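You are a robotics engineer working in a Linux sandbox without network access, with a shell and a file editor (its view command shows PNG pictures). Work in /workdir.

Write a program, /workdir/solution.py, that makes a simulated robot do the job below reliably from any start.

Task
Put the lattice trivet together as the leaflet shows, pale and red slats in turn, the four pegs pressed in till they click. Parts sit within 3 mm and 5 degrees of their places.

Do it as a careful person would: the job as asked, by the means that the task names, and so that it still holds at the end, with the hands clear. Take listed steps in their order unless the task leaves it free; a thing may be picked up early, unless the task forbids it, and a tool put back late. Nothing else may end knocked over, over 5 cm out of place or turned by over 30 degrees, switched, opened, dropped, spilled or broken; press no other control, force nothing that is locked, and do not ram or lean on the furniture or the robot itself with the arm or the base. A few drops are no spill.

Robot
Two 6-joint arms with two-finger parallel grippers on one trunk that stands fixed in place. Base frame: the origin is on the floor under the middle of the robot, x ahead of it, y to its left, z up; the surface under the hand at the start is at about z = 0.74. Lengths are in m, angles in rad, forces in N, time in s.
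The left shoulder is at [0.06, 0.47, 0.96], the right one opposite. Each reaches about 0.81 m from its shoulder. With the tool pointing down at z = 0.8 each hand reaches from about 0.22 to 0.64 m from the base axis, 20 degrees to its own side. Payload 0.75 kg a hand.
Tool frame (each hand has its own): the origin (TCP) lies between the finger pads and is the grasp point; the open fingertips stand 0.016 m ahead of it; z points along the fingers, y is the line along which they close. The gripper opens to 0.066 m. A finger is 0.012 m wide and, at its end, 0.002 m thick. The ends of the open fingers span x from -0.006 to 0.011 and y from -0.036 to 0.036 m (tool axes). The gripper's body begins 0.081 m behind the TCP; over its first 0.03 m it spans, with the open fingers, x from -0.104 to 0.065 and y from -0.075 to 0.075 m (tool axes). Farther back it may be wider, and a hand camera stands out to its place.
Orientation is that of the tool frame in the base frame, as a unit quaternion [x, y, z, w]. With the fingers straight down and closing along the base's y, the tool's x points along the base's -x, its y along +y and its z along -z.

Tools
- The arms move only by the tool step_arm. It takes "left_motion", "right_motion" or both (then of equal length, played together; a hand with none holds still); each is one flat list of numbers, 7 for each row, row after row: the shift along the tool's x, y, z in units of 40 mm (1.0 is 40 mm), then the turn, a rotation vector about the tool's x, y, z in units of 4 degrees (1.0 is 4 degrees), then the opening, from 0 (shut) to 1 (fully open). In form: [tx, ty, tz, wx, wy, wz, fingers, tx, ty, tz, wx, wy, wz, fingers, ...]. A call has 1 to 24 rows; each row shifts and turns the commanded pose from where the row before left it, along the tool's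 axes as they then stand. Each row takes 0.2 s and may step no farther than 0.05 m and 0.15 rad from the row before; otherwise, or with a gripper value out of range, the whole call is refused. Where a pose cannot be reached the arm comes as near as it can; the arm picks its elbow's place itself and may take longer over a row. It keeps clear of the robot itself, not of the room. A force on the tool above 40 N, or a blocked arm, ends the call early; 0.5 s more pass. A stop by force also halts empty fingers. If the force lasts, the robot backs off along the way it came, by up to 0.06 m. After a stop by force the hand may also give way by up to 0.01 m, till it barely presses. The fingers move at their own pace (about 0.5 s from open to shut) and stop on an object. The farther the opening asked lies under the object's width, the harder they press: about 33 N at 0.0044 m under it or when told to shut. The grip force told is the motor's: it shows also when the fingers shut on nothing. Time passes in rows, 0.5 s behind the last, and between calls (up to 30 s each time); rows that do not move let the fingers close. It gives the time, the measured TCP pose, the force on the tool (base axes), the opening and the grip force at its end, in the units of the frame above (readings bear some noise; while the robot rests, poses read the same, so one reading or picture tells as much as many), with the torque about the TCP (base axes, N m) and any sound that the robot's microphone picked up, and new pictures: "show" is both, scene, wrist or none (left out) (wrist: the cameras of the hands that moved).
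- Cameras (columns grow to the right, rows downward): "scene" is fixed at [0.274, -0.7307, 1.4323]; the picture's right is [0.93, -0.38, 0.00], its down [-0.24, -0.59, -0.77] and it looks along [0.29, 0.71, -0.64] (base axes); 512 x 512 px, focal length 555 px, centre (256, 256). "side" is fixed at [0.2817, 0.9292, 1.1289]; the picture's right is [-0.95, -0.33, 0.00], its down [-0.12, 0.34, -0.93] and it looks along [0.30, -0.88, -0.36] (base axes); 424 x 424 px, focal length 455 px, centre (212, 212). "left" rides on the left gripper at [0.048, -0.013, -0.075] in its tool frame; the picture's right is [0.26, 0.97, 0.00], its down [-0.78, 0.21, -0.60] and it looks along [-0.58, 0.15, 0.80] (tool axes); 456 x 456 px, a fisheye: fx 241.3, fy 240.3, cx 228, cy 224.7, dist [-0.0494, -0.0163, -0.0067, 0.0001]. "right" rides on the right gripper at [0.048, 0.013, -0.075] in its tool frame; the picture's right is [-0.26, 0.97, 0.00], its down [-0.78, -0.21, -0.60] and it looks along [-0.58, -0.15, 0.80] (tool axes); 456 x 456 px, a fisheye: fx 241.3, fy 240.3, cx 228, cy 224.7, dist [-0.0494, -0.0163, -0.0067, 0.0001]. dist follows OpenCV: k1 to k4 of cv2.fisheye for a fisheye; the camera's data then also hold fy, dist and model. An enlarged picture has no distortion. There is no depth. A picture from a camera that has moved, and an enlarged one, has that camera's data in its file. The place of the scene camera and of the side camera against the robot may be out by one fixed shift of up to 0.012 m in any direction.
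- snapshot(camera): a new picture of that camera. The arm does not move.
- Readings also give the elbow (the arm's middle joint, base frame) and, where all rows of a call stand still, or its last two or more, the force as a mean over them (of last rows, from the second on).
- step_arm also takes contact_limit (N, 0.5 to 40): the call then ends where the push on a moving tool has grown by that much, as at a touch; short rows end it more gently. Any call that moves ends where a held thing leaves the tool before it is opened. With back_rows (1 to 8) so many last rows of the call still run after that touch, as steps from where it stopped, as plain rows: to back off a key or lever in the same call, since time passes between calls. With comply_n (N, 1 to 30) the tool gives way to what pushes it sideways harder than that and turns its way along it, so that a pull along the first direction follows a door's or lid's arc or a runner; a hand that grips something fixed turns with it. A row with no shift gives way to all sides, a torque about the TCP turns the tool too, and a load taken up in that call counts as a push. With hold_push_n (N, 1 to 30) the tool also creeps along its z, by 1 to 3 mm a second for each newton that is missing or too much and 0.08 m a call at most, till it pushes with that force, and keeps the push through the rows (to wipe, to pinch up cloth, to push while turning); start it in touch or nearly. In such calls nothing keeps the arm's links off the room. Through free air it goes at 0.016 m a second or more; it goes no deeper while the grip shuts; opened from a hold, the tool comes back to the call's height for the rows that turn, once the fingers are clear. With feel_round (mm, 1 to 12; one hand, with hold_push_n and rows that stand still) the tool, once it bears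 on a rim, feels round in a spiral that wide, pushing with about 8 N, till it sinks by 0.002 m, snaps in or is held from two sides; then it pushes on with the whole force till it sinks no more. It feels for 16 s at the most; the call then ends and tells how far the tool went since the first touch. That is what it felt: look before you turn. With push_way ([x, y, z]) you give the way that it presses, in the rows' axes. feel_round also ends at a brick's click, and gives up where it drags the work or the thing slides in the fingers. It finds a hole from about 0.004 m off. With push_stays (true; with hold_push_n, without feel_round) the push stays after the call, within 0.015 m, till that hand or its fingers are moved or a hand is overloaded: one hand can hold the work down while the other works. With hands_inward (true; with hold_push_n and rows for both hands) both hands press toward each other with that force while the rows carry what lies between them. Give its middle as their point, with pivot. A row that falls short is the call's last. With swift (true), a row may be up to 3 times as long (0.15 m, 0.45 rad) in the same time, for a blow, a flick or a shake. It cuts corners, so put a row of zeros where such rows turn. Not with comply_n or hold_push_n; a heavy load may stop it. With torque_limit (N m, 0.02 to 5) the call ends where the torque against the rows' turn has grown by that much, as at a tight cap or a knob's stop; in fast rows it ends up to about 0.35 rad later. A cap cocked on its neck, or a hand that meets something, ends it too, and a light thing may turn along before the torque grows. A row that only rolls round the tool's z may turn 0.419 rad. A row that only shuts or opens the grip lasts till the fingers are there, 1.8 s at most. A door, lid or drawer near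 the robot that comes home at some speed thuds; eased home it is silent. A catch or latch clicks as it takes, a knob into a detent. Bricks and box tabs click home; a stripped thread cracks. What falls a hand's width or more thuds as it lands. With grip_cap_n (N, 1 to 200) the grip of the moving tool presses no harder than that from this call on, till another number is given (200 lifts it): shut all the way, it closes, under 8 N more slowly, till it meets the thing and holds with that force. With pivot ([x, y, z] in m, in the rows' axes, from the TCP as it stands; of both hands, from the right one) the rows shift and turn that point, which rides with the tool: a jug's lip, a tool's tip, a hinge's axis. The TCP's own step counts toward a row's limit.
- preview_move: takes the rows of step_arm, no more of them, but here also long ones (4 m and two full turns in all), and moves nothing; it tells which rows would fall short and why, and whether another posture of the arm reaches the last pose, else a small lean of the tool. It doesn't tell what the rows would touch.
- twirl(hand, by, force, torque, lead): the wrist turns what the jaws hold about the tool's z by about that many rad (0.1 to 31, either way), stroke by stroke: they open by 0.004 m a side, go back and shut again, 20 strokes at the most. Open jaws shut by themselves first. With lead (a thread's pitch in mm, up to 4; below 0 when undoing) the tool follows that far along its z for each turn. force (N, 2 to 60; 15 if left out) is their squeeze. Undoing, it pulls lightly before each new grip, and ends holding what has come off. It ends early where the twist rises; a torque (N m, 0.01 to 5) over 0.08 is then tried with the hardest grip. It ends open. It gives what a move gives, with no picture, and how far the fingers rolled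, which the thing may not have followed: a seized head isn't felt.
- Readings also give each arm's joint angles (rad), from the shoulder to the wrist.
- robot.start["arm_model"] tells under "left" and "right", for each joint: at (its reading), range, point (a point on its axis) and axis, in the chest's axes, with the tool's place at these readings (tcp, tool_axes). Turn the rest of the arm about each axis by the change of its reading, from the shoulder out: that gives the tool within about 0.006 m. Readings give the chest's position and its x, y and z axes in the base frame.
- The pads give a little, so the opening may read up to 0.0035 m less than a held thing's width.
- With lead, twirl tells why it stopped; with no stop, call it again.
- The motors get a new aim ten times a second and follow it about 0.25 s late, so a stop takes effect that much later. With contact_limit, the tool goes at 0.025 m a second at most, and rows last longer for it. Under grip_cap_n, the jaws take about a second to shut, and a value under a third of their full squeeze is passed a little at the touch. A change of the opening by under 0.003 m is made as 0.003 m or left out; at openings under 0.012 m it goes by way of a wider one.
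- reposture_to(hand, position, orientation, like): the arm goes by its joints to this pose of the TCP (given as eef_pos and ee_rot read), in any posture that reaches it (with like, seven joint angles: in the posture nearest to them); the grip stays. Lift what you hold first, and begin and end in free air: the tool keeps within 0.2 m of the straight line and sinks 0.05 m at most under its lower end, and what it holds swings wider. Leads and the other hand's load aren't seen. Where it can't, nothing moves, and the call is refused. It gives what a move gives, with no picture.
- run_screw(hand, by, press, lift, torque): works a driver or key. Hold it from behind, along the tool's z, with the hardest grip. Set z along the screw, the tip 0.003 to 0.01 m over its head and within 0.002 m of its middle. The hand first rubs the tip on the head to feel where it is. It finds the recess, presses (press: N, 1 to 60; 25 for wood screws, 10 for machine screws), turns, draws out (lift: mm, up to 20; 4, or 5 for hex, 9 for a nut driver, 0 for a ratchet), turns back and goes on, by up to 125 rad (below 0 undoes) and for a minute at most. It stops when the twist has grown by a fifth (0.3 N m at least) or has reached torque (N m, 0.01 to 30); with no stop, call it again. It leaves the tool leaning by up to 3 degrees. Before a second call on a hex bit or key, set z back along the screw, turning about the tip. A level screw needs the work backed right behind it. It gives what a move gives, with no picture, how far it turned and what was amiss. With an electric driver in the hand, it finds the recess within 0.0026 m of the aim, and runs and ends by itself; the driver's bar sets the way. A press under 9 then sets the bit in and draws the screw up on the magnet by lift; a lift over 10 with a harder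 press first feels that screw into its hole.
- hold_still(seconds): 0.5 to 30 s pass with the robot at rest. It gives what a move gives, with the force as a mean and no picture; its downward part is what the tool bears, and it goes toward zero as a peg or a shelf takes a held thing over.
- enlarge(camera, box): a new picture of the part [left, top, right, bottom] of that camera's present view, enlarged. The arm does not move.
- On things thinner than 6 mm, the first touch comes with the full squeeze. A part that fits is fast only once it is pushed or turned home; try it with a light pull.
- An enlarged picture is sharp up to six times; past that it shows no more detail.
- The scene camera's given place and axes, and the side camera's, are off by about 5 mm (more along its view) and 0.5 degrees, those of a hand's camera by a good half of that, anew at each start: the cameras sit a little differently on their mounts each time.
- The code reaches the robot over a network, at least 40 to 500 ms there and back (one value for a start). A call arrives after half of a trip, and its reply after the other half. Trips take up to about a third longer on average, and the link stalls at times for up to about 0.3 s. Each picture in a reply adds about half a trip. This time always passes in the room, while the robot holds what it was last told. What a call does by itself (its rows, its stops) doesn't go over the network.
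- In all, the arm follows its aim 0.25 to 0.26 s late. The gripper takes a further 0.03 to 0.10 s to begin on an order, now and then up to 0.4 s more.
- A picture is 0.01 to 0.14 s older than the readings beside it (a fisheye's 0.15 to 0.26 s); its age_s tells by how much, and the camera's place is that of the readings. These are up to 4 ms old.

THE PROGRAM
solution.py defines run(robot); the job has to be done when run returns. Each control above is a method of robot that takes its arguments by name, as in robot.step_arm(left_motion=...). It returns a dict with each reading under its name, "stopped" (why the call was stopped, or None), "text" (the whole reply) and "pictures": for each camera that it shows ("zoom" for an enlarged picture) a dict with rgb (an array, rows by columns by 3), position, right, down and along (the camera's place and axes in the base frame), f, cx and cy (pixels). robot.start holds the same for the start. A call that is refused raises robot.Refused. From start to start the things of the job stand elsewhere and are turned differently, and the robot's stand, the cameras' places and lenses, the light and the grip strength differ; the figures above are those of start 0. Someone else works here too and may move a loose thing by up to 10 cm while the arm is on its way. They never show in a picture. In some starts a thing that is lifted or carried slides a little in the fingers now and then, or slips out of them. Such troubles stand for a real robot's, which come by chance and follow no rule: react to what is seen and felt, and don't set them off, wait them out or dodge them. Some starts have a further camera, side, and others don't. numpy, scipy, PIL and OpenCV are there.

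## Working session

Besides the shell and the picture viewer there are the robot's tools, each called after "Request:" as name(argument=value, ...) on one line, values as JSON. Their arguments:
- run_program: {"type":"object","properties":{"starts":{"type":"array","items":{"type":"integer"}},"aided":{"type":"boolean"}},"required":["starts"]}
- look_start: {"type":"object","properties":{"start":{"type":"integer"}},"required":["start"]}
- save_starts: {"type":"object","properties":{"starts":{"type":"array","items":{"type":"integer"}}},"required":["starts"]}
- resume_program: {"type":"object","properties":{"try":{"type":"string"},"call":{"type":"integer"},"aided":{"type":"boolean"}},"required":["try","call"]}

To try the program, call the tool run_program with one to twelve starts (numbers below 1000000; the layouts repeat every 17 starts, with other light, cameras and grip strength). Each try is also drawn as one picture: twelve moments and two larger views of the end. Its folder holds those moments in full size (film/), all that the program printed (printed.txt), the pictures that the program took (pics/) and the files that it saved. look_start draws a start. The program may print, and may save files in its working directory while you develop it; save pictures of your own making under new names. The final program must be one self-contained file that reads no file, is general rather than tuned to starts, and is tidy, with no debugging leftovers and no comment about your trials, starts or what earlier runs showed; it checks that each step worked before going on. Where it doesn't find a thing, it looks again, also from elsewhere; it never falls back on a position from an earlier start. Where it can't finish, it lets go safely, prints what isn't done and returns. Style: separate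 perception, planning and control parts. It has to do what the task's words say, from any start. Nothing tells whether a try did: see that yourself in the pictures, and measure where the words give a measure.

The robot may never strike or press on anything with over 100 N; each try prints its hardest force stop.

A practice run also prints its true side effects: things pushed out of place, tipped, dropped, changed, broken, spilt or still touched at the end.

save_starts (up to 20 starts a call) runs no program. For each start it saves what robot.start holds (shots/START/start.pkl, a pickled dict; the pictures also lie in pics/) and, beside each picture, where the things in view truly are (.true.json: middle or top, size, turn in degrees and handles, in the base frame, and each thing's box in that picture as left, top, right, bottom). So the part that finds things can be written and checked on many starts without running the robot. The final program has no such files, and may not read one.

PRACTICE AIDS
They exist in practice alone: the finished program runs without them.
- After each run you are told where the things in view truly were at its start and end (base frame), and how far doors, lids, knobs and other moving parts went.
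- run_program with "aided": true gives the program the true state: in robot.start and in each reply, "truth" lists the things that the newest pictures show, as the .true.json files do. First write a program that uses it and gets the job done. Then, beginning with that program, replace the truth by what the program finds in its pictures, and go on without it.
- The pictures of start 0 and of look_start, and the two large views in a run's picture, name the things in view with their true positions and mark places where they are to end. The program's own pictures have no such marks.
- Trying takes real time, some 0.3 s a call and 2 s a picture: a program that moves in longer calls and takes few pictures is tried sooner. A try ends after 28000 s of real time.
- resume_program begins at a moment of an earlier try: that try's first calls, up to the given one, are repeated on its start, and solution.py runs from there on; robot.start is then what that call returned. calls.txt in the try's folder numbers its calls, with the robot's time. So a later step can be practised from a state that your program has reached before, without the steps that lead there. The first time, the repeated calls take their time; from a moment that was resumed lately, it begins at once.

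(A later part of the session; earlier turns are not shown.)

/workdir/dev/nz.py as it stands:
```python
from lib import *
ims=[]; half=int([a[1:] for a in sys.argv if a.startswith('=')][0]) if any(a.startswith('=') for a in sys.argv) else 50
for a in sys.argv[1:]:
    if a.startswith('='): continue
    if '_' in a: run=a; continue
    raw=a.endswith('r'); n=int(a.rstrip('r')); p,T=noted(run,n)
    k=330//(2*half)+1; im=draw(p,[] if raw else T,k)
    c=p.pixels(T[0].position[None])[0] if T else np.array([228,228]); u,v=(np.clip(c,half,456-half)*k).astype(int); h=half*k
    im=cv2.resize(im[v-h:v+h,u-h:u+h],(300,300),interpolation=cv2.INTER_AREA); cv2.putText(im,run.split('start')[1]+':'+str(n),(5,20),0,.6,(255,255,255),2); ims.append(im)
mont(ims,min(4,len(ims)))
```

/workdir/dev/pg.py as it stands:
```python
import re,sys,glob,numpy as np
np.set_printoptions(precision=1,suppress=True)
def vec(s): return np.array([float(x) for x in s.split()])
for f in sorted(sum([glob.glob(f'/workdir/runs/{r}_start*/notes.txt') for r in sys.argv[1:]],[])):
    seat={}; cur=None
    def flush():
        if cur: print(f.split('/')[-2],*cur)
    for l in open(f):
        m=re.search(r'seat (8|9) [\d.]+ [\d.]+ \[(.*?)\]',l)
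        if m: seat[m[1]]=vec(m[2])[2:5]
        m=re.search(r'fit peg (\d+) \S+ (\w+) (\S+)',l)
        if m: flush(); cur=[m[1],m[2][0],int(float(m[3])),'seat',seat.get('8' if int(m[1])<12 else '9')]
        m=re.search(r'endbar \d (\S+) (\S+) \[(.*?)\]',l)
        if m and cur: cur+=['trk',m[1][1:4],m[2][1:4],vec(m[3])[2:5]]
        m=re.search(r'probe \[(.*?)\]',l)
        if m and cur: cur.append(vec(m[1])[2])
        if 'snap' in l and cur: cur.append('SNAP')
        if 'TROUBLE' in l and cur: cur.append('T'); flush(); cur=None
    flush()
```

Request:
run_program(starts=[17,29,32,33,20,22,25,27,28,30,31,24])

```text
start 17: the program ran to its end; ended at 2526 s after 1104 calls; force stops 0; side effects: none; picture: runs/044_start17/film.png
truly, at the start (base frame, m): trivet frame middle [0.514, 0.015, 0.752], turned -166.0 degrees; long dark runner middle [0.535, 0.201, 0.76], turned 0.0 degrees; long dark runner middle [0.523, 0.256, 0.76], turned 177.0 degrees; long dark runner middle [0.535, 0.289, 0.76], turned 0.0 degrees; pale slat middle [0.409, -0.301, 0.763], turned -88.0 degrees; red slat middle [0.547, -0.296, 0.763], turned -88.0 degrees; pale slat middle [0.727, -0.32, 0.746], turned -90.0 degrees; red slat middle [0.61, -0.309, 0.763], turned 91.0 degrees; pale slat middle [0.501, -0.298, 0.763], turned -88.0 degrees; end bar middle [0.55, 0.339, 0.756], turned -90.0 degrees; end bar middle [0.654, -0.292, 0.756], turned 2.0 degrees; brass peg middle [0.396, 0.437, 0.747], turned 60.0 degrees; brass peg middle [0.52, 0.395, 0.77], turned 90.0 degrees; brass peg middle [0.736, 0.424, 0.747], turned 30.0 degrees; brass peg middle [0.676, 0.434, 0.747], turned 0.0 degrees; runner board middle [0.55, 0.297, 0.759], turned -90.0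 degrees
truly, at the end (base frame, m): trivet frame middle [0.371, -0.029, 0.752], turned 171.0 degrees; long dark runner middle [0.378, 0.016, 0.755], turned -9.0 degrees; long dark runner middle [0.372, -0.028, 0.755], turned 171.0 degrees; long dark runner middle [0.365, -0.073, 0.755], turned -9.0 degrees; pale slat middle [0.371, -0.028, 0.761], turned 81.0 degrees; red slat middle [0.329, -0.021, 0.761], turned 81.0 degrees; pale slat middle [0.456, -0.042, 0.761], turned 81.0 degrees; red slat middle [0.414, -0.035, 0.761], turned 81.0 degrees; pale slat middle [0.287, -0.014, 0.761], turned 81.0 degrees; end bar middle [0.243, -0.007, 0.771], turned 171.0 degrees; end bar middle [0.501, -0.05, 0.771], turned -7.0 degrees; brass peg middle [0.232, -0.074, 0.77], turned -69.0 degrees; brass peg middle [0.42, 0.259, 0.768], turned 88.0 degrees; brass peg middle [0.511, 0.017, 0.769], turned 169.0 degrees; brass peg middle [0.254, 0.06, 0.769], turned 5.0 degrees; slat board middle [0.544, -0.296, 0.745], turned -88.0 degrees
Trying again: the frame has been moved.
Trying again: no way to hand the pale slat over.
Trying again: no way to hand the peg over.
Trying again: no peg is in sight.
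Trying again: no peg is in sight.
Trying again: no peg is in sight.
Trying again: no peg is in sight.
Trying again: no peg is in sight.
ABORT troubles
clock 2525 calls 1104 cpu 302

start 29: the program ran to its end; ended at 2658 s after 1254 calls; force stops 0; side effects: none; picture: runs/044_start29/film.png
truly, at the start (base frame, m): trivet frame middle [0.458, -0.063, 0.752], turned -88.0 degrees; long dark runner middle [0.535, 0.151, 0.76], turned 0.0 degrees; long dark runner middle [0.535, 0.195, 0.76], turned 0.0 degrees; long dark runner middle [0.535, 0.239, 0.76], turned 0.0 degrees; pale slat middle [0.406, -0.364, 0.763], turned -87.0 degrees; red slat middle [0.544, -0.357, 0.763], turned -87.0 degrees; pale slat middle [0.452, -0.361, 0.763], turned -87.0 degrees; red slat middle [0.59, -0.354, 0.763], turned -87.0 degrees; pale slat middle [0.498, -0.359, 0.763], turned -87.0 degrees; end bar middle [0.55, 0.289, 0.756], turned -90.0 degrees; end bar middle [0.635, -0.265, 0.756], turned -173.0 degrees; brass peg middle [0.362, 0.348, 0.747], turned 158.0 degrees; brass peg middle [0.701, 0.307, 0.757], turned -113.0 degrees; brass peg middle [0.657, 0.386, 0.747], turned -93.0 degrees; brass peg middle [0.549, 0.395, 0.747], turned -30.0 degrees; runner board middle [0.55, 0.247, 0.759], turned -90.0 degrees
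truly, at the end (base frame, m): trivet frame middle [0.34, -0.044, 0.752], turned -82.0 degrees; long dark runner middle [0.385, -0.037, 0.755], turned -82.0 degrees; long dark runner middle [0.34, -0.044, 0.755], turned -82.0 degrees; long dark runner middle [0.295, -0.05, 0.755], turned -82.0 degrees; pale slat middle [0.352, -0.129, 0.761], turned -172.0 degrees; red slat middle [0.334, -0.001, 0.761], turned -172.0 degrees; pale slat middle [0.34, -0.044, 0.761], turned 8.0 degrees; red slat middle [0.346, -0.086, 0.761], turned 8.0 degrees; pale slat middle [0.328, 0.042, 0.761], turned 8.0 degrees; end bar middle [0.323, 0.086, 0.771], turned 98.0 degrees; end bar middle [0.357, -0.173, 0.771], turned -82.0 degrees; brass peg middle [0.255, 0.076, 0.77], turned 10.0 degrees; brass peg middle [0.364, 0.025, 0.763], turned 139.0 degrees; brass peg middle [0.425, -0.163, 0.77], turned 143.0 degrees; brass peg middle [0.39, 0.094, 0.77], turned 54.0 degrees; runner board middle [0.55, 0.247, 0.759], turned -90.0 degrees
Trying again: the peg has left the right hand.
Trying again: no peg is in sight.
Trying again: no peg is in sight.
Trying again: no peg is in sight.
Trying again: no peg is in sight.
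Trying again: the peg can't be gripped where it lies.
Trying again: no peg is in sight.
Trying again: no peg is in sight.
Trying again: no peg is in sight.
Trying again: no peg is in sight.
Trying again: no peg is in sight.
ABORT troubles
clock 2657 calls 1254 cpu 409

start 32: the program ran to its end; ended at 2723 s after 1346 calls; force stops 0; side effects: none; picture: runs/044_start32/film.png
truly, at the start (base frame, m): trivet frame middle [0.565, -0.011, 0.752], turned 156.0 degrees; long dark runner middle [0.585, 0.201, 0.76], turned 0.0 degrees; long dark runner middle [0.585, 0.245, 0.76], turned 0.0 degrees; long dark runner middle [0.585, 0.289, 0.76], turned 0.0 degrees; pale slat middle [0.398, -0.336, 0.753], turned -81.0 degrees; red slat middle [0.618, -0.359, 0.763], turned 93.0 degrees; pale slat middle [0.515, -0.323, 0.763], turned 87.0 degrees; red slat middle [0.649, -0.297, 0.763], turned -90.0 degrees; pale slat middle [0.557, -0.297, 0.763], turned -90.0 degrees; end bar middle [0.6, 0.339, 0.756], turned -90.0 degrees; end bar middle [0.761, -0.336, 0.756], turned 132.0 degrees; brass peg middle [0.406, 0.341, 0.747], turned -7.0 degrees; brass peg middle [0.57, 0.395, 0.77], turned 90.0 degrees; brass peg middle [0.731, 0.387, 0.757], turned 45.0 degrees; brass peg middle [0.681, 0.436, 0.748], turned -158.0 degrees; runner board middle [0.6, 0.297, 0.759], turned -90.0 degrees
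truly, at the end (base frame, m): trivet frame middle [0.387, 0.003, 0.752], turned 134.0 degrees; long dark runner middle [0.355, -0.029, 0.755], turned -46.0 degrees; long dark runner middle [0.388, 0.003, 0.755], turned -46.0 degrees; long dark runner middle [0.42, 0.034, 0.755], turned -46.0 degrees; pale slat middle [0.448, -0.059, 0.761], turned 44.0 degrees; red slat middle [0.358, 0.033, 0.761], turned 44.0 degrees; pale slat middle [0.328, 0.065, 0.761], turned 44.0 degrees; red slat middle [0.418, -0.028, 0.761], turned -136.0 degrees; pale slat middle [0.388, 0.003, 0.761], turned -136.0 degrees; end bar middle [0.297, 0.097, 0.771], turned 134.0 degrees; end bar middle [0.478, -0.09, 0.771], turned 134.0 degrees; brass peg middle [0.248, 0.049, 0.77], turned 76.0 degrees; brass peg middle [0.527, -0.042, 0.77], turned -92.0 degrees; brass peg middle [0.429, -0.137, 0.77], turned 166.0 degrees; brass peg middle [0.345, 0.144, 0.769], turned 26.0 degrees; runner board middle [0.574, 0.297, 0.759], turned -89.0 degrees
Trying again: there is no room for the fingers at the peg.
Trying again: no way to hand the peg over.
Trying again: the peg can't be gripped where it lies.
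Trying again: no peg is in sight.
Trying again: no way to hand the peg over.
Trying again: no peg is in sight.
Trying again: no peg is in sight.
Trying again: there is no room for the fingers at the peg.
Trying again: there is no room for the fingers at the peg.
Trying again: the fingers missed their hold.
The trivet is put together.
clock 2723 calls 1346 cpu 362

start 33: the program ran to its end; ended at 1704 s after 851 calls; force stops 0; side effects: none; picture: runs/044_start33/film.png
truly, at the start (base frame, m): trivet frame middle [0.528, -0.031, 0.752], turned -167.0 degrees; long dark runner middle [0.44, 0.15, 0.746], turned 174.0 degrees; long dark runner middle [0.535, 0.245, 0.76], turned 0.0 degrees; long dark runner middle [0.535, 0.289, 0.76], turned 0.0 degrees; pale slat middle [0.415, -0.297, 0.763], turned -90.0 degrees; red slat middle [0.553, -0.297, 0.763], turned -90.0 degrees; pale slat middle [0.461, -0.297, 0.763], turned -90.0 degrees; red slat middle [0.599, -0.297, 0.763], turned -90.0 degrees; pale slat middle [0.517, -0.37, 0.763], turned -94.0 degrees; end bar middle [0.55, 0.339, 0.756], turned -90.0 degrees; end bar middle [0.701, -0.317, 0.756], turned 48.0 degrees; brass peg middle [0.369, 0.318, 0.751], turned -180.0 degrees; brass peg middle [0.69, 0.331, 0.757], turned 169.0 degrees; brass peg middle [0.681, 0.439, 0.758], turned 87.0 degrees; brass peg middle [0.551, 0.446, 0.747], turned 35.0 degrees; runner board middle [0.55, 0.297, 0.759], turned -90.0 degrees
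truly, at the end (base frame, m): trivet frame middle [0.39, -0.001, 0.752], turned 162.0 degrees; long dark runner middle [0.377, -0.043, 0.755], turned 162.0 degrees; long dark runner middle [0.404, 0.043, 0.755], turned -18.0 degrees; long dark runner middle [0.39, 0.0, 0.755], turned -18.0 degrees; pale slat middle [0.308, 0.026, 0.761], turned -107.0 degrees; red slat middle [0.349, 0.013, 0.761], turned -108.0 degrees; pale slat middle [0.39, 0.0, 0.761], turned -108.0 degrees; red slat middle [0.431, -0.013, 0.761], turned -107.0 degrees; pale slat middle [0.472, -0.026, 0.761], turned 72.0 degrees; end bar middle [0.266, 0.039, 0.771], turned 162.0 degrees; end bar middle [0.513, -0.041, 0.771], turned 162.0 degrees; brass peg middle [0.535, 0.025, 0.769], turned 117.0 degrees; brass peg middle [0.246, -0.026, 0.769], turned 62.0 degrees; brass peg middle [0.494, -0.105, 0.769], turned 29.0 degrees; brass peg middle [0.287, 0.104, 0.769], turned 15.0 degrees; yellow t-shirt middle [0.669, -0.535, 0.775], its own corners (two of the hem, then the upper outer ends) [[0.588, -0.53, 0.742], [0.664, -0.512, 0.741], [0.685, -0.633, 0.741], [0.608, -0.462, 0.743]], the middle of its top edge [0.761, -0.587, 0.742], 17% lying open
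The trivet is put together.
clock 1704 calls 851 cpu 174

start 20: the program ran to its end; ended at 3106 s after 1389 calls; force stops 0; side effects: tee was pushed out of place; triv peg3 is still touched; picture: runs/044_start20/film.png
truly, at the start (base frame, m): trivet frame middle [0.556, 0.058, 0.752], turned -177.0 degrees; long dark runner middle [0.417, 0.2, 0.76], turned 174.0 degrees; long dark runner middle [0.527, 0.242, 0.76], turned -2.0 degrees; long dark runner middle [0.528, 0.286, 0.76], turned -2.0 degrees; pale slat middle [0.376, -0.302, 0.761], turned -68.0 degrees; red slat middle [0.403, -0.159, 0.746], turned 179.0 degrees; pale slat middle [0.577, -0.396, 0.763], turned -4.0 degrees; red slat middle [0.694, -0.263, 0.763], turned 14.0 degrees; pale slat middle [0.507, -0.297, 0.763], turned -90.0 degrees; end bar middle [0.545, 0.335, 0.756], turned -92.0 degrees; end bar middle [0.704, -0.33, 0.756], turned 84.0 degrees; brass peg middle [0.376, 0.376, 0.753], turned 168.0 degrees; brass peg middle [0.517, 0.392, 0.77], turned 88.0 degrees; brass peg middle [0.641, 0.422, 0.752], turned 96.0 degrees; brass peg middle [0.736, 0.39, 0.747], turned 32.0 degrees; runner board middle [0.543, 0.293, 0.759], turned -92.0 degrees
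truly, at the end (base frame, m): trivet frame middle [0.37, -0.007, 0.752], turned 165.0 degrees; long dark runner middle [0.359, -0.05, 0.755], turned -15.0 degrees; long dark runner middle [0.371, -0.007, 0.755], turned -15.0 degrees; long dark runner middle [0.383, 0.036, 0.755], turned -15.0 degrees; pale slat middle [0.454, -0.03, 0.761], turned -105.0 degrees; red slat middle [0.329, 0.004, 0.761], turned -105.0 degrees; pale slat middle [0.371, -0.007, 0.761], turned 75.0 degrees; red slat middle [0.412, -0.018, 0.761], turned 75.0 degrees; pale slat middle [0.288, 0.015, 0.761], turned -105.0 degrees; end bar middle [0.245, 0.027, 0.771], turned 165.0 degrees; end bar middle [0.485, -0.04, 0.771], turned 174.0 degrees; brass peg middle [0.478, -0.107, 0.77], turned 127.0 degrees; brass peg middle [0.263, 0.093, 0.769], turned 176.0 degrees; brass peg middle [0.227, -0.038, 0.77], turned 163.0 degrees; brass peg middle [0.175, 0.101, 0.76], turned -117.0 degrees; runner board middle [0.543, 0.293, 0.759], turned -92.0 degrees
Trying again: the frame has been moved.
Trying again: the peg does not click in.
Trying again: no peg is in sight.
Trying again: no peg is in sight.
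Trying again: no peg is in sight.
Trying again: no peg is in sight.
Trying again: the peg has left the right hand.
Trying again: no peg is in sight.
Trying again: no peg is in sight.
Trying again: no peg is in sight.
Trying again: no peg is in sight.
Trying again: the fingers missed their hold.
Trying again: the fingers missed their hold.
ABORT troubles
clock 3106 calls 1389 cpu 481

start 22: the program ran to its end; ended at 2112 s after 998 calls; force stops 0; side effects: none; picture: runs/044_start22/film.png
truly, at the start (base frame, m): trivet frame middle [0.523, -0.034, 0.752], turned 168.0 degrees; long dark runner middle [0.535, 0.151, 0.76], turned 0.0 degrees; long dark runner middle [0.535, 0.195, 0.76], turned 0.0 degrees; long dark runner middle [0.601, 0.241, 0.76], turned -173.0 degrees; pale slat middle [0.415, -0.347, 0.763], turned -90.0 degrees; red slat middle [0.553, -0.347, 0.763], turned -90.0 degrees; pale slat middle [0.461, -0.347, 0.763], turned -90.0 degrees; red slat middle [0.603, -0.324, 0.763], turned 77.0 degrees; pale slat middle [0.406, -0.234, 0.763], turned 5.0 degrees; end bar middle [0.55, 0.289, 0.756], turned -90.0 degrees; end bar middle [0.722, -0.342, 0.755], turned 65.0 degrees; brass peg middle [0.359, 0.291, 0.747], turned 166.0 degrees; brass peg middle [0.52, 0.345, 0.77], turned 90.0 degrees; brass peg middle [0.546, 0.42, 0.747], turned -60.0 degrees; brass peg middle [0.681, 0.382, 0.748], turned 166.0 degrees; runner board middle [0.55, 0.247, 0.759], turned -90.0 degrees
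truly, at the end (base frame, m): trivet frame middle [0.394, -0.007, 0.752], turned 143.0 degrees; long dark runner middle [0.367, -0.043, 0.755], turned -37.0 degrees; long dark runner middle [0.421, 0.029, 0.755], turned -37.0 degrees; long dark runner middle [0.394, -0.007, 0.755], turned 143.0 degrees; pale slat middle [0.463, -0.059, 0.761], turned 53.0 degrees; red slat middle [0.428, -0.033, 0.761], turned 53.0 degrees; pale slat middle [0.394, -0.007, 0.761], turned 53.0 degrees; red slat middle [0.359, 0.018, 0.761], turned 53.0 degrees; pale slat middle [0.325, 0.044, 0.761], turned -127.0 degrees; end bar middle [0.29, 0.071, 0.771], turned 143.0 degrees; end bar middle [0.498, -0.085, 0.771], turned 144.0 degrees; brass peg middle [0.539, -0.03, 0.77], turned 128.0 degrees; brass peg middle [0.331, 0.125, 0.769], turned -20.0 degrees; brass peg middle [0.249, 0.016, 0.77], turned 27.0 degrees; brass peg middle [0.457, -0.14, 0.769], turned 129.0 degrees; slat board middle [0.55, -0.347, 0.745], turned -90.0 degrees
Trying again: the end bar has left the left hand.
Trying again: the end bar has left the left hand.
Trying again: the end bar has left the right hand.
Trying again: the end bar has left the right hand.
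Trying again: the fingers missed their hold.
Trying again: the fingers missed their hold.
Trying again: no peg is in sight.
Trying again: the fingers missed their hold.
The trivet is put together.
clock 2112 calls 998 cpu 215

start 25: the program ran to its end; ended at 2022 s after 852 calls; force stops 0; side effects: none; picture: runs/044_start25/film.png
truly, at the start (base frame, m): trivet frame middle [0.5, 0.051, 0.752], turned 73.0 degrees; long dark runner middle [0.535, 0.251, 0.76], turned 0.0 degrees; long dark runner middle [0.611, 0.3, 0.76], turned 175.0 degrees; long dark runner middle [0.535, 0.339, 0.76], turned 0.0 degrees; pale slat middle [0.415, -0.247, 0.763], turned -90.0 degrees; red slat middle [0.419, -0.15, 0.763], turned -178.0 degrees; pale slat middle [0.461, -0.247, 0.763], turned -90.0 degrees; red slat middle [0.599, -0.247, 0.763], turned -90.0 degrees; pale slat middle [0.507, -0.247, 0.763], turned -90.0 degrees; end bar middle [0.55, 0.389, 0.756], turned -90.0 degrees; end bar middle [0.689, -0.298, 0.756], turned 24.0 degrees; brass peg middle [0.414, 0.453, 0.757], turned 103.0 degrees; brass peg middle [0.667, 0.389, 0.757], turned -95.0 degrees; brass peg middle [0.706, 0.447, 0.757], turned -5.0 degrees; brass peg middle [0.672, 0.493, 0.747], turned -134.0 degrees; runner board middle [0.55, 0.347, 0.759], turned -90.0 degrees
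truly, at the end (base frame, m): trivet frame middle [0.35, 0.023, 0.752], turned 109.0 degrees; long dark runner middle [0.393, 0.038, 0.755], turned -71.0 degrees; long dark runner middle [0.35, 0.023, 0.755], turned 109.0 degrees; long dark runner middle [0.308, 0.008, 0.755], turned -71.0 degrees; pale slat middle [0.322, 0.104, 0.761], turned 19.0 degrees; red slat middle [0.364, -0.018, 0.761], turned 19.0 degrees; pale slat middle [0.35, 0.023, 0.761], turned 19.0 degrees; red slat middle [0.336, 0.064, 0.761], turned -161.0 degrees; pale slat middle [0.379, -0.058, 0.761], turned -161.0 degrees; end bar middle [0.308, 0.146, 0.771], turned -71.0 degrees; end bar middle [0.393, -0.099, 0.771], turned -71.0 degrees; brass peg middle [0.243, 0.124, 0.769], turned -13.0 degrees; brass peg middle [0.372, 0.169, 0.77], turned 26.0 degrees; brass peg middle [0.329, -0.122, 0.77], turned 125.0 degrees; brass peg middle [0.457, -0.077, 0.77], turned -41.0 degrees; runner board middle [0.55, 0.347, 0.759], turned -90.0 degrees
Trying again: the red slat lies the other way up.
The trivet is put together.
clock 2022 calls 852 cpu 199

start 27: the program did not end by itself; ended at 117 s after 76 calls; force stops 0; side effects: none; picture: runs/044_start27/film.png
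truly, at the start (base frame, m): trivet frame middle [0.503, 0.001, 0.752], turned 17.0 degrees; long dark runner middle [0.517, 0.203, 0.76], turned -4.0 degrees; long dark runner middle [0.552, 0.239, 0.76], turned -2.0 degrees; long dark runner middle [0.523, 0.291, 0.76], turned -4.0 degrees; pale slat middle [0.487, -0.33, 0.763], turned -93.0 degrees; red slat middle [0.547, -0.318, 0.763], turned -102.0 degrees; pale slat middle [0.392, -0.247, 0.763], turned -114.0 degrees; red slat middle [0.595, -0.298, 0.763], turned -90.0 degrees; pale slat middle [0.552, -0.187, 0.763], turned -170.0 degrees; end bar middle [0.541, 0.34, 0.756], turned -94.0 degrees; end bar middle [0.708, -0.309, 0.756], turned -59.0 degrees; brass peg middle [0.47, 0.471, 0.747], turned 84.0 degrees; brass peg middle [0.526, 0.365, 0.757], turned -116.0 degrees; brass peg middle [0.665, 0.446, 0.747], turned -47.0 degrees; brass peg middle [0.553, 0.474, 0.747], turned -134.0 degrees; runner board middle [0.538, 0.298, 0.759], turned -94.0 degrees
truly, at the end (base frame, m): trivet frame middle [0.503, 0.001, 0.752], turned 17.0 degrees; long dark runner middle [0.517, 0.203, 0.76], turned -4.0 degrees; long dark runner middle [0.552, 0.239, 0.76], turned -2.0 degrees; long dark runner middle [0.523, 0.291, 0.76], turned -4.0 degrees; pale slat middle [0.487, -0.33, 0.763], turned -93.0 degrees; red slat middle [0.547, -0.318, 0.763], turned -102.0 degrees; pale slat middle [0.392, -0.247, 0.763], turned -114.0 degrees; red slat middle [0.595, -0.298, 0.763], turned -90.0 degrees; pale slat middle [0.552, -0.187, 0.763], turned -170.0 degrees; end bar middle [0.541, 0.34, 0.756], turned -94.0 degrees; end bar middle [0.708, -0.309, 0.756], turned -59.0 degrees; brass peg middle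 [0.47, 0.471, 0.747], turned 84.0 degrees; brass peg middle [0.526, 0.365, 0.757], turned -116.0 degrees; brass peg middle [0.665, 0.446, 0.747], turned -47.0 degrees; brass peg middle [0.553, 0.474, 0.747], turned -134.0 degrees; yellow t-shirt middle [0.669, -0.535, 0.775], its own corners (two of the hem, then the upper outer ends) [[0.588, -0.53, 0.742], [0.664, -0.512, 0.741], [0.685, -0.633, 0.741], [0.608, -0.462, 0.743]], the middle of its top edge [0.761, -0.587, 0.742], 17% lying open

start 28: the program ran to its end; ended at 2389 s after 1050 calls; force stops 0; side effects: none; picture: runs/044_start28/film.png
truly, at the start (base frame, m): trivet frame middle [0.49, -0.058, 0.752], turned -173.0 degrees; long dark runner middle [0.535, 0.151, 0.76], turned 0.0 degrees; long dark runner middle [0.535, 0.195, 0.76], turned 0.0 degrees; long dark runner middle [0.535, 0.239, 0.76], turned 0.0 degrees; pale slat middle [0.353, -0.325, 0.746], turned 83.0 degrees; red slat middle [0.544, -0.35, 0.763], turned -93.0 degrees; pale slat middle [0.452, -0.345, 0.763], turned -93.0 degrees; red slat middle [0.59, -0.352, 0.763], turned -93.0 degrees; pale slat middle [0.503, -0.317, 0.763], turned -107.0 degrees; end bar middle [0.533, 0.294, 0.756], turned 89.0 degrees; end bar middle [0.674, -0.401, 0.756], turned 161.0 degrees; brass peg middle [0.414, 0.306, 0.757], turned -23.0 degrees; brass peg middle [0.543, 0.12, 0.752], turned -80.0 degrees; brass peg middle [0.707, 0.404, 0.747], turned -81.0 degrees; brass peg middle [0.579, 0.427, 0.747], turned -64.0 degrees; runner board middle [0.55, 0.247, 0.759], turned -90.0 degrees
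truly, at the end (base frame, m): trivet frame middle [0.372, -0.015, 0.752], turned 150.0 degrees; long dark runner middle [0.35, -0.054, 0.755], turned -30.0 degrees; long dark runner middle [0.373, -0.015, 0.755], turned -30.0 degrees; long dark runner middle [0.395, 0.024, 0.755], turned -30.0 degrees; pale slat middle [0.298, 0.028, 0.761], turned -120.0 degrees; red slat middle [0.335, 0.006, 0.761], turned 60.0 degrees; pale slat middle [0.447, -0.058, 0.761], turned 60.0 degrees; red slat middle [0.41, -0.036, 0.761], turned 60.0 degrees; pale slat middle [0.373, -0.015, 0.761], turned 60.0 degrees; end bar middle [0.26, 0.049, 0.771], turned 150.0 degrees; end bar middle [0.485, -0.08, 0.771], turned 150.0 degrees; brass peg middle [0.226, -0.01, 0.769], turned 18.0 degrees; brass peg middle [0.452, -0.138, 0.77], turned -88.0 degrees; brass peg middle [0.519, -0.02, 0.77], turned 133.0 degrees; brass peg middle [0.293, 0.108, 0.769], turned 33.0 degrees; slat board middle [0.541, -0.35, 0.745], turned -93.0 degrees
Trying again: the runner does not go into its place.
The trivet is put together.
clock 2388 calls 1050 cpu 218

start 30: the program ran to its end; ended at 2809 s after 1158 calls; force stops 2, the hardest at 40 N; side effects: none; picture: runs/044_start30/film.png
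truly, at the start (base frame, m): trivet frame middle [0.539, -0.047, 0.752], turned -11.0 degrees; long dark runner middle [0.568, 0.183, 0.76], turned 174.0 degrees; long dark runner middle [0.535, 0.245, 0.76], turned 0.0 degrees; long dark runner middle [0.535, 0.289, 0.76], turned 0.0 degrees; pale slat middle [0.381, -0.28, 0.762], turned 137.0 degrees; red slat middle [0.55, -0.278, 0.763], turned 102.0 degrees; pale slat middle [0.458, -0.31, 0.763], turned -90.0 degrees; red slat middle [0.596, -0.31, 0.763], turned -90.0 degrees; pale slat middle [0.504, -0.31, 0.763], turned -90.0 degrees; end bar middle [0.55, 0.339, 0.756], turned -90.0 degrees; end bar middle [0.719, -0.363, 0.755], turned -71.0 degrees; brass peg middle [0.394, 0.393, 0.757], turned 145.0 degrees; brass peg middle [0.528, 0.425, 0.747], turned -174.0 degrees; brass peg middle [0.675, 0.393, 0.757], turned -64.0 degrees; brass peg middle [0.589, 0.456, 0.747], turned 82.0 degrees; runner board middle [0.55, 0.297, 0.759], turned -90.0 degrees
truly, at the end (base frame, m): trivet frame middle [0.397, -0.002, 0.752], turned -44.0 degrees; long dark runner middle [0.428, 0.03, 0.755], turned 136.0 degrees; long dark runner middle [0.366, -0.035, 0.755], turned -44.0 degrees; long dark runner middle [0.397, -0.002, 0.755], turned -44.0 degrees; pale slat middle [0.335, 0.058, 0.761], turned 46.0 degrees; red slat middle [0.428, -0.032, 0.761], turned -134.0 degrees; pale slat middle [0.459, -0.062, 0.761], turned 46.0 degrees; red slat middle [0.366, 0.027, 0.761], turned -134.0 degrees; pale slat middle [0.397, -0.002, 0.761], turned 46.0 degrees; end bar middle [0.304, 0.089, 0.771], turned -44.0 degrees; end bar middle [0.491, -0.093, 0.771], turned -44.0 degrees; brass peg middle [0.256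, 0.04, 0.77], turned 1.0 degrees; brass peg middle [0.538, -0.043, 0.77], turned 112.0 degrees; brass peg middle [0.333, 0.022, 0.762], turned 112.0 degrees; brass peg middle [0.351, 0.137, 0.77], turned 22.0 degrees; yellow t-shirt middle [0.669, -0.535, 0.775], its own corners (two of the hem, then the upper outer ends) [[0.588, -0.53, 0.742], [0.664, -0.512, 0.741], [0.685, -0.633, 0.741], [0.608, -0.462, 0.743]], the middle of its top edge [0.761, -0.587, 0.742], 17% lying open
Trying again: the fingers missed their hold.
Trying again: the right arm was stopped on its way: stopped in row 4 (right hand): the force on the tool passed its limit at 40 N (the readings are from after the stop) (hand on the other arm); the commanded pose is now the measured one.
Trying again: the right arm was stopped on its way: stopped in row 6 (right hand): the force on the tool passed its limit at 40 N (the readings are from after the stop) (hand on the other arm); the commanded pose is now the measured one.
Trying again: no peg is in sight.
Trying again: the peg can't be gripped where it lies.
Trying again: the peg can't be gripped where it lies.
Trying again: no peg is in sight.
Trying again: no peg is in sight.
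Trying again: no peg is in sight.
Trying again: no peg is in sight.
Trying again: no peg is in sight.
ABORT troubles
clock 2808 calls 1158 cpu 346

start 31: the program ran to its end; ended at 2919 s after 1274 calls; force stops 0; side effects: none; picture: runs/044_start31/film.png
truly, at the start (base frame, m): trivet frame middle [0.494, -0.069, 0.752], turned 4.0 degrees; long dark runner middle [0.535, 0.151, 0.76], turned 0.0 degrees; long dark runner middle [0.535, 0.195, 0.76], turned 0.0 degrees; long dark runner middle [0.535, 0.239, 0.76], turned 0.0 degrees; pale slat middle [0.401, -0.331, 0.763], turned -89.0 degrees; red slat middle [0.539, -0.33, 0.763], turned -89.0 degrees; pale slat middle [0.447, -0.331, 0.763], turned -89.0 degrees; red slat middle [0.616, -0.379, 0.763], turned 84.0 degrees; pale slat middle [0.496, -0.41, 0.763], turned -74.0 degrees; end bar middle [0.55, 0.289, 0.756], turned -90.0 degrees; end bar middle [0.708, -0.369, 0.755], turned -151.0 degrees; brass peg middle [0.411, 0.305, 0.757], turned -50.0 degrees; brass peg middle [0.52, 0.345, 0.77], turned 90.0 degrees; brass peg middle [0.556, 0.414, 0.747], turned -20.0 degrees; brass peg middle [0.643, 0.38, 0.747], turned -158.0 degrees; runner board middle [0.55, 0.247, 0.759], turned -90.0 degrees
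truly, at the end (base frame, m): trivet frame middle [0.392, -0.009, 0.752], turned -35.0 degrees; long dark runner middle [0.367, -0.046, 0.755], turned -35.0 degrees; long dark runner middle [0.419, 0.028, 0.755], turned -35.0 degrees; long dark runner middle [0.393, -0.009, 0.755], turned -35.0 degrees; pale slat middle [0.323, 0.041, 0.761], turned 55.0 degrees; red slat middle [0.428, -0.034, 0.761], turned -125.0 degrees; pale slat middle [0.393, -0.009, 0.761], turned -125.0 degrees; red slat middle [0.358, 0.016, 0.761], turned 55.0 degrees; pale slat middle [0.463, -0.058, 0.761], turned -125.0 degrees; end bar middle [0.285, 0.066, 0.771], turned -35.0 degrees; end bar middle [0.499, -0.083, 0.771], turned -35.0 degrees; brass peg middle [0.325, 0.122, 0.77], turned -5.0 degrees; brass peg middle [0.46, -0.139, 0.77], turned 174.0 degrees; brass peg middle [0.247, 0.011, 0.769], turned 25.0 degrees; brass peg middle [0.538, -0.028, 0.77], turned -36.0 degrees; slat board middle [0.536, -0.33, 0.745], turned -89.0 degrees
Trying again: the pale slat has left the right hand.
Trying again: the peg can't be gripped where it lies.
Trying again: the peg can't be gripped where it lies.
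Trying again: the peg can't be gripped where it lies.
The trivet is put together.
clock 2919 calls 1274 cpu 287

start 24: the program ran to its end; ended at 2551 s after 1130 calls; force stops 0; side effects: none; picture: runs/044_start24/film.png
truly, at the start (base frame, m): trivet frame middle [0.494, -0.085, 0.752], turned 7.0 degrees; long dark runner middle [0.407, 0.071, 0.759], turned -166.0 degrees; long dark runner middle [0.535, 0.145, 0.76], turned 0.0 degrees; long dark runner middle [0.535, 0.189, 0.76], turned 0.0 degrees; pale slat middle [0.677, -0.44, 0.763], turned -24.0 degrees; red slat middle [0.532, -0.391, 0.763], turned -88.0 degrees; pale slat middle [0.378, -0.28, 0.763], turned -172.0 degrees; red slat middle [0.573, -0.254, 0.746], turned 0.0 degrees; pale slat middle [0.486, -0.392, 0.763], turned -88.0 degrees; end bar middle [0.55, 0.239, 0.756], turned -90.0 degrees; end bar middle [0.701, -0.356, 0.755], turned -92.0 degrees; brass peg middle [0.484, 0.35, 0.747], turned 84.0 degrees; brass peg middle [0.577, 0.058, 0.747], turned -108.0 degrees; brass peg middle [0.745, 0.307, 0.747], turned -41.0 degrees; brass peg middle [0.553, 0.353, 0.747], turned 43.0 degrees; runner board middle [0.55, 0.197, 0.759], turned -90.0 degrees
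truly, at the end (base frame, m): trivet frame middle [0.379, -0.083, 0.752], turned -13.0 degrees; long dark runner middle [0.369, -0.126, 0.755], turned -13.0 degrees; long dark runner middle [0.389, -0.038, 0.755], turned -13.0 degrees; long dark runner middle [0.379, -0.082, 0.755], turned -13.0 degrees; pale slat middle [0.463, -0.102, 0.761], turned 77.0 degrees; red slat middle [0.337, -0.073, 0.761], turned -103.0 degrees; pale slat middle [0.379, -0.082, 0.761], turned -103.0 degrees; red slat middle [0.421, -0.092, 0.761], turned 77.0 degrees; pale slat middle [0.295, -0.063, 0.761], turned 77.0 degrees; end bar middle [0.253, -0.054, 0.771], turned 168.0 degrees; end bar middle [0.51, -0.112, 0.771], turned 165.0 degrees; brass peg middle [0.238, -0.12, 0.769], turned 120.0 degrees; brass peg middle [0.491, -0.177, 0.783], turned -149.0 degrees; brass peg middle [0.785, 0.301, 0.747], turned 35.0 degrees; brass peg middle [0.268, 0.013, 0.769], turned 29.0 degrees; napkin middle [0.69, 0.45, 0.757], its own corners [[0.664, 0.42, 0.741], [0.611, 0.464, 0.755], [0.656, 0.554, 0.741], [0.78, 0.383, 0.741]], 30% lying open
Trying again: the end bar does not go into its place.
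Trying again: the peg does not click in.
Trying again: the fingers missed their hold.
Trying again: the peg can't be gripped where it lies.
Trying again: the peg can't be gripped where it lies.
Trying again: the peg can't be gripped where it lies.
Trying again: the peg can't be gripped where it lies.
Trying again: the peg can't be gripped where it lies.
ABORT troubles
clock 2550 calls 1130 cpu 296
```

```bash
cd /workdir; tail -5 runs/044_start27/notes.txt | cut -c1-200; cat runs/044_start27/printed.txt | tail; tail -3 runs/044_start27/calls.txt | cut -c1-200; ls -la --time-style=full-iso runs/044_start27 | tail -8; for s in 17 29 32 33 20 22 25 28 30 31 24; do stat -c "%y %n" runs/044_start$s/notes.txt; done
```

```text
#6 [n001] locate (array([487. , -23.4, 761.9]), np.float64(16.034698482339643), np.float64(0.7880390461937902))
#38  calibrated [9 9 9 9 9 9 9 9 9 9] [0, 0, 0, 0, 0, 0, 0, 0, 0, 0] [497.8   5.6 765. ] 17.834
#76 [n013] survey
#76 [n014] locate (array([496.7,   5.4, 766.5]), np.float64(17.638149023098663), np.float64(0.7745923431764561))
74 116.4 s step_arm
75 117.2 s reposture_to
76 117.3 s snapshot
-rw-r--r--  1 agent agent  313028 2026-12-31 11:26:41.321711069 +0000 n012.pkl
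-rw-r--r--  1 agent agent  304093 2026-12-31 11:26:41.353711070 +0000 n013.pkl
-rw-r--r--  1 agent agent  338580 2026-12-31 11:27:17.606512247 +0000 n014.pkl
-rw-r--r--  1 agent agent     339 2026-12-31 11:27:17.606512247 +0000 notes.txt
drwxr-xr-x  2 agent agent    4096 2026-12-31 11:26:40.862450157 +0000 pics
-rw-r--r--  1 agent agent       0 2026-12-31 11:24:40.060478407 +0000 printed.txt
-rw-r--r--  1 agent agent  151498 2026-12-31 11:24:39.775096904 +0000 solution.py
-rw-r--r--  1 agent agent    1214 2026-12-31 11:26:11.381709974 +0000 texts.txt
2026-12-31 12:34:58.665623729 +0000 runs/044_start17/notes.txt
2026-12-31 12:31:02.504302785 +0000 runs/044_start29/notes.txt
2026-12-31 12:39:40.365871119 +0000 runs/044_start32/notes.txt
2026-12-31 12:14:39.685316186 +0000 runs/044_start33/notes.txt
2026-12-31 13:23:03.253966253 +0000 runs/044_start20/notes.txt
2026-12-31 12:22:44.440403912 +0000 runs/044_start22/notes.txt
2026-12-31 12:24:31.831376181 +0000 runs/044_start25/notes.txt
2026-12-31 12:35:48.434200762 +0000 runs/044_start28/notes.txt
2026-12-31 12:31:54.656390587 +0000 runs/044_start30/notes.txt
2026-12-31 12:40:39.766405348 +0000 runs/044_start31/notes.txt
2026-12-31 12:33:38.845857906 +0000 runs/044_start24/notes.txt
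```

```bash
cd /workdir; python3 dev/pg.py 044 | sed 's/044_start//; s/seat //' | cut -c1-170
```

```text
17 11 l 59 [ 1.7  5.1 -0.4] 4.3 2.0 SNAP
17 13 l 42 [-1.   0.2 -1. ] 4.1 4.3 4.1 3.8 SNAP
17 10 r 6 [4.9 0.1 0. ] 6.9 4.2 SNAP T
20 12 r 6 [ 7.8  1.4 -0.5] 7.7 4.9 SNAP
20 10 r 6 [7.  0.2 0.8] 6.8 3.8 SNAP
20 11 l 4 [ 6.7 -0.1  0.7] 8.2 7.7 5.6 T
20 11 l 43 [-23.   -0.   -1.1] SNAP 2.1 T
20 13 r 41 [-3.2 -0.4  0.2] T
22 11 l 1 [1.6 0.8 1.1] 8.2 8.0 5.2 SNAP
22 10 l 54 [6.8 0.  0.3] 5.0 0.7 SNAP T
22 12 r 6 [-9.   1.4  0.9] 7.4 4.5 SNAP T
22 13 l 47 [ 7.1 -0.1 -0.5] 7.6 3.3 SNAP
24 10 l 29 [ 8.9  1.3 -0.9] 6.1 3.6 SNAP
24 11 l 61 [ 8.   0.  -0.7] 6.8 2.3 SNAP
24 12 r 6 [ 1.7  2.2 -0.9] 7.4 6.2 4.3 T
25 12 l 54 [ 4.2 -1.7 -1.2] 4.0 1.4 SNAP
25 13 l 54 [-2.6 -0.3 -0.6] 2.9 SNAP
25 11 l 58 [ 6.9  2.3 -1.4] 6.7 3.6 SNAP
25 10 r 6 [18.5  0.1 -1. ] 7.7 3.0 SNAP
28 11 l 60 [11.   0.9 -0.5] 4.2 1.0 SNAP
28 10 l 55 [13.6  0.2 -0.5] 7.1 5.3 5.0 5.1 7.6 6.1 4.7 4.8 4.9 1.2 SNAP
28 12 r 3 [ 2.3  0.2 -0. ] 5.1 1.8 SNAP
28 13 l 42 [13.9  0.1  0.6] 3.0 SNAP
29 10 l 53 [8.2 4.6 1. ] 4.9 1.6 SNAP
29 11 l 58 [-3.4 -0.4  0.4] 6.7 4.2 SNAP
29 13 r 11 [ 0.7 -1.6 -1. ] T
29 13 r 6 [ 0.7 -1.6 -1. ] 6.3 4.0 SNAP T
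30 11 l 59 [ 2.1 -0.1  1. ] 2.6 SNAP
30 10 l 53 [-0.4  0.   1.2] 4.6 1.4 SNAP T
30 13 l 58 [-8.  -0.9 -1.2] 1.0 SNAP T
31 11 l 43 [-2.1  0.8 -1.3] 4.7 1.7 SNAP
31 10 l 54 [14.5  0.  -0.4] 8.0 7.3 5.2 SNAP T
31 13 r 36 [-11.3   0.9  -1.3] 5.2 1.1 SNAP
31 12 l 53 [ 2.3 -0.5 -0.3] 3.8 1.5 SNAP
32 10 l 59 [15.7  0.  -1.4] 4.4 1.8 SNAP T
32 11 l 42 [-10.5   0.    0. ] 5.1 3.3 SNAP T
32 12 r 36 [-6.7  0.7 -0.6] 5.1 1.7 SNAP T
32 13 l 59 [-7.8 -0.7 -0.4] 5.1 0.3 SNAP
33 13 l 34 [-8.5  0.7  0.6] 2.3 SNAP
33 11 l 59 [ 1.5 -0.6  0.7] 7.2 5.0 SNAP
33 12 r 23 [-14.8  -0.1   0.4] 2.6 SNAP
33 10 r 12 [-6.8  0.1  0.3] 3.6 SNAP
```

```bash
cat /sys/fs/cgroup/memory.events /sys/fs/cgroup/memory.max /sys/fs/cgroup/memory.peak 2>/dev/null; free -m; dmesg 2>/dev/null | tail -3; cd /workdir; df -h . | tail -1; for s in 17 29; do echo == $s; grep -E "PICK|TROUBLE|handover|search|found|SLIDE|fit peg|offer|closely" runs/044_start$s/notes.txt | uniq -s 14 | tail -$((s==17?26:30)) | sed 's/array//g; s/np.float64//g' | cut -c1-170; done
```

```text
               total        used        free      shared  buff/cache   available
Mem:            3984         331        3704          13         146        3653
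Swap:              0           0           0
/dev/vda        252G  6.7G   75G   9% /
== 17
#848 [n187] search [517.4 396.8 760. ] 0.045 [('peg', ([517., 397., 783.]), 2, 0.6, 0.73)]
#848  SLIDE peg left [517.  396.9 783. ] [-8.7 53.3  0. ]
#864 [n189] search [512.6 423.6 760. ] 0.050 [('peg', ([518., 398., 783.]), 1, 0.76, 0.81)]
#864  SLIDE peg left [517.9 397.7 782.9] [ 1.3 54.   0. ]
#880 [n191] search [518.5 424.7 760. ] 0.050 [('peg', ([518., 397., 783.]), 2, 0.55, 0.79)]
#880  PICK peg left [517.8 397.2 782.9] 0.959 0.018 0.018 2.125 [ 2.5 -0.  13. ]
#890 [n195] closely 0.783 0.453 [ 1.  43.4 -0.  -1.6  0.3 -0.5]
#890  handover inf None
#890  TROUBLE no way to hand the peg over 
#903 [n196] search [419.6 260.1 760. ] 0.050 []
#910 [n198] search [419.6 260.1 760. ] 0.140 [('peg', ([454., 384., 760.]), 81, 0.66, 0.67)]
#917 [n200] search [454.2 383.9 760. ] 0.045 []
#917  TROUBLE no peg is in sight 
#955  found [('peg', 753, -555, 745, 85, 0.31)]
#961 [n215] search [ 753.6 -555.8  760. ] 0.045 []
#961  TROUBLE no peg is in sight 
#1001  found [('peg', 210, -42, 748, 111, 0.47)]
#1007 [n230] search [210.2 -42.1 760. ] 0.045 []
#1007  TROUBLE no peg is in sight 
#1045  found []
#1052 [n245] search [422.3 264.2 760. ] 0.045 []
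#1052  TROUBLE no peg is in sight 
#1090  found []
#1097 [n260] search [413.  260.1 760. ] 0.045 []
#1104 [n262] search [238.  -64.6 760. ] 0.045 []
#1104  TROUBLE no peg is in sight 
== 29
#726  fit peg 13 0.001 right 6.583
#730 [n167] closely 0.761 0.445 [ 4.   0.4 -0.4  0.   0.1 -0.2]
#806  found []
#813 [n187] search [405.5  63.7 760. ] 0.045 []
#813  TROUBLE no peg is in sight 
#852  found []
#852  TROUBLE no peg is in sight 
#892  found []
#900 [n215] search [371.  30. 760.] 0.045 []
#900  TROUBLE no peg is in sight 
#939  found []
#978  TROUBLE no peg is in sight 
#1018  found []
#1025 [n256] search [392.3  93.4 760. ] 0.045 [('peg', ([403.,  65., 755.]), 82, 0.57, 0.61)]
#1025  TROUBLE the peg can't be gripped where it lies 
#1031 [n258] search [402.7  65.1 760. ] 0.045 []
#1031  TROUBLE no peg is in sight 
#1069  found []
#1069  TROUBLE no peg is in sight 
#1108  found []
#1115 [n286] search [393.5  93.5 760. ] 0.045 []
#1122 [n288] search [ 426.2 -151.1  760. ] 0.045 []
#1162  found []
#1162  TROUBLE no peg is in sight 
#1200  found []
#1208 [n316] search [393.9  23.2 760. ] 0.045 []
#1208  TROUBLE no peg is in sight 
#1247  found []
#1254 [n331] search [393.6  92.2 760. ] 0.045 []
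#1254  TROUBLE no peg is in sight 
```

```bash
cd /workdir; grep -E "PICK|TROUBLE|handover|fit peg|offer|closely|load|aim|frame|reply|seat" runs/044_start29/notes.txt | awk '{n=substr($1,2)+0} n>655 && n<730' | cut -c1-150; cd dev; python3 nz.py 044_start17 =60 191 195 196r 245r 044_start29 214r 215r 315r 316r
```

```text
#661 [n147] load 0.914 0.472 [-1.6  8.9 -2.9  1.2  0.1  0.7] 0.016
#662 [n148] closely 0.859 0.428 [-3.8  6.6 -6.7  1.2  0.3  0.6]
#662  handover 3.152 0.018
#666 [n149] load 0.762 0.442 [  3.1 -10.6   5.3   0.4  -0.1  -0.3] 0.016
#667 [n150] closely 0.787 0.462 [ 0.2 -1.3  1.  -0.1 -0.   0.4]
#670 [n151] offer 0.500 0.794 0.263 [ 0.5  2.2 -0.4  0.4  0.3 -2.2]
#679 [n152] load 0.481 0.392 [  4.2 -47.6  -0.9   1.1  -0.1   0.1] 0.000
#680 [n153] closely 0.304 0.408 [  4.5 -32.6  -0.9   0.6  -0.3   1. ]
#680  fit peg 13 0.002 right 11.877
#681  TROUBLE the peg has left the right hand 
#697  PICK peg left [662.6 396.2 750.5] 1.339 0.018 0.018 18.273 [ 2.5 -0.  13. ]
#707 [n159] load 0.951 0.562 [-0.  10.3  5.3  1.1  0.  -0.4] 0.016
#708 [n160] closely 0.950 0.562 [-0.1  6.4 11.3  1.1  0.3 -0.6]
#708  handover 3.014 0.018
#712 [n161] load 0.941 0.563 [ 0.  -6.9 -3.  -0.2 -0.1  0.5] 0.016
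#713 [n162] closely 0.892 0.562 [-0.1 -0.9 -1.1 -0.1 -0.   0.1]
#716 [n163] offer 0.755 0.872 0.381 [ 0.3 -0.1  0.  -0.6 -1.1 -1.9]
#725 [n164] load 0.862 0.447 [-1.5  5.2  0.2 -0.4 -0.2 -1.7] 0.016
#726 [n165] closely 0.791 0.449 [-8.4 12.   0.9 -0.9 -0.4 -1.2]
#726  fit peg 13 0.001 right 6.583
#729 [n166] load 0.802 0.446 [ -0.8 -15.6   0.1   0.2  -0.2   0.1] 0.016
```

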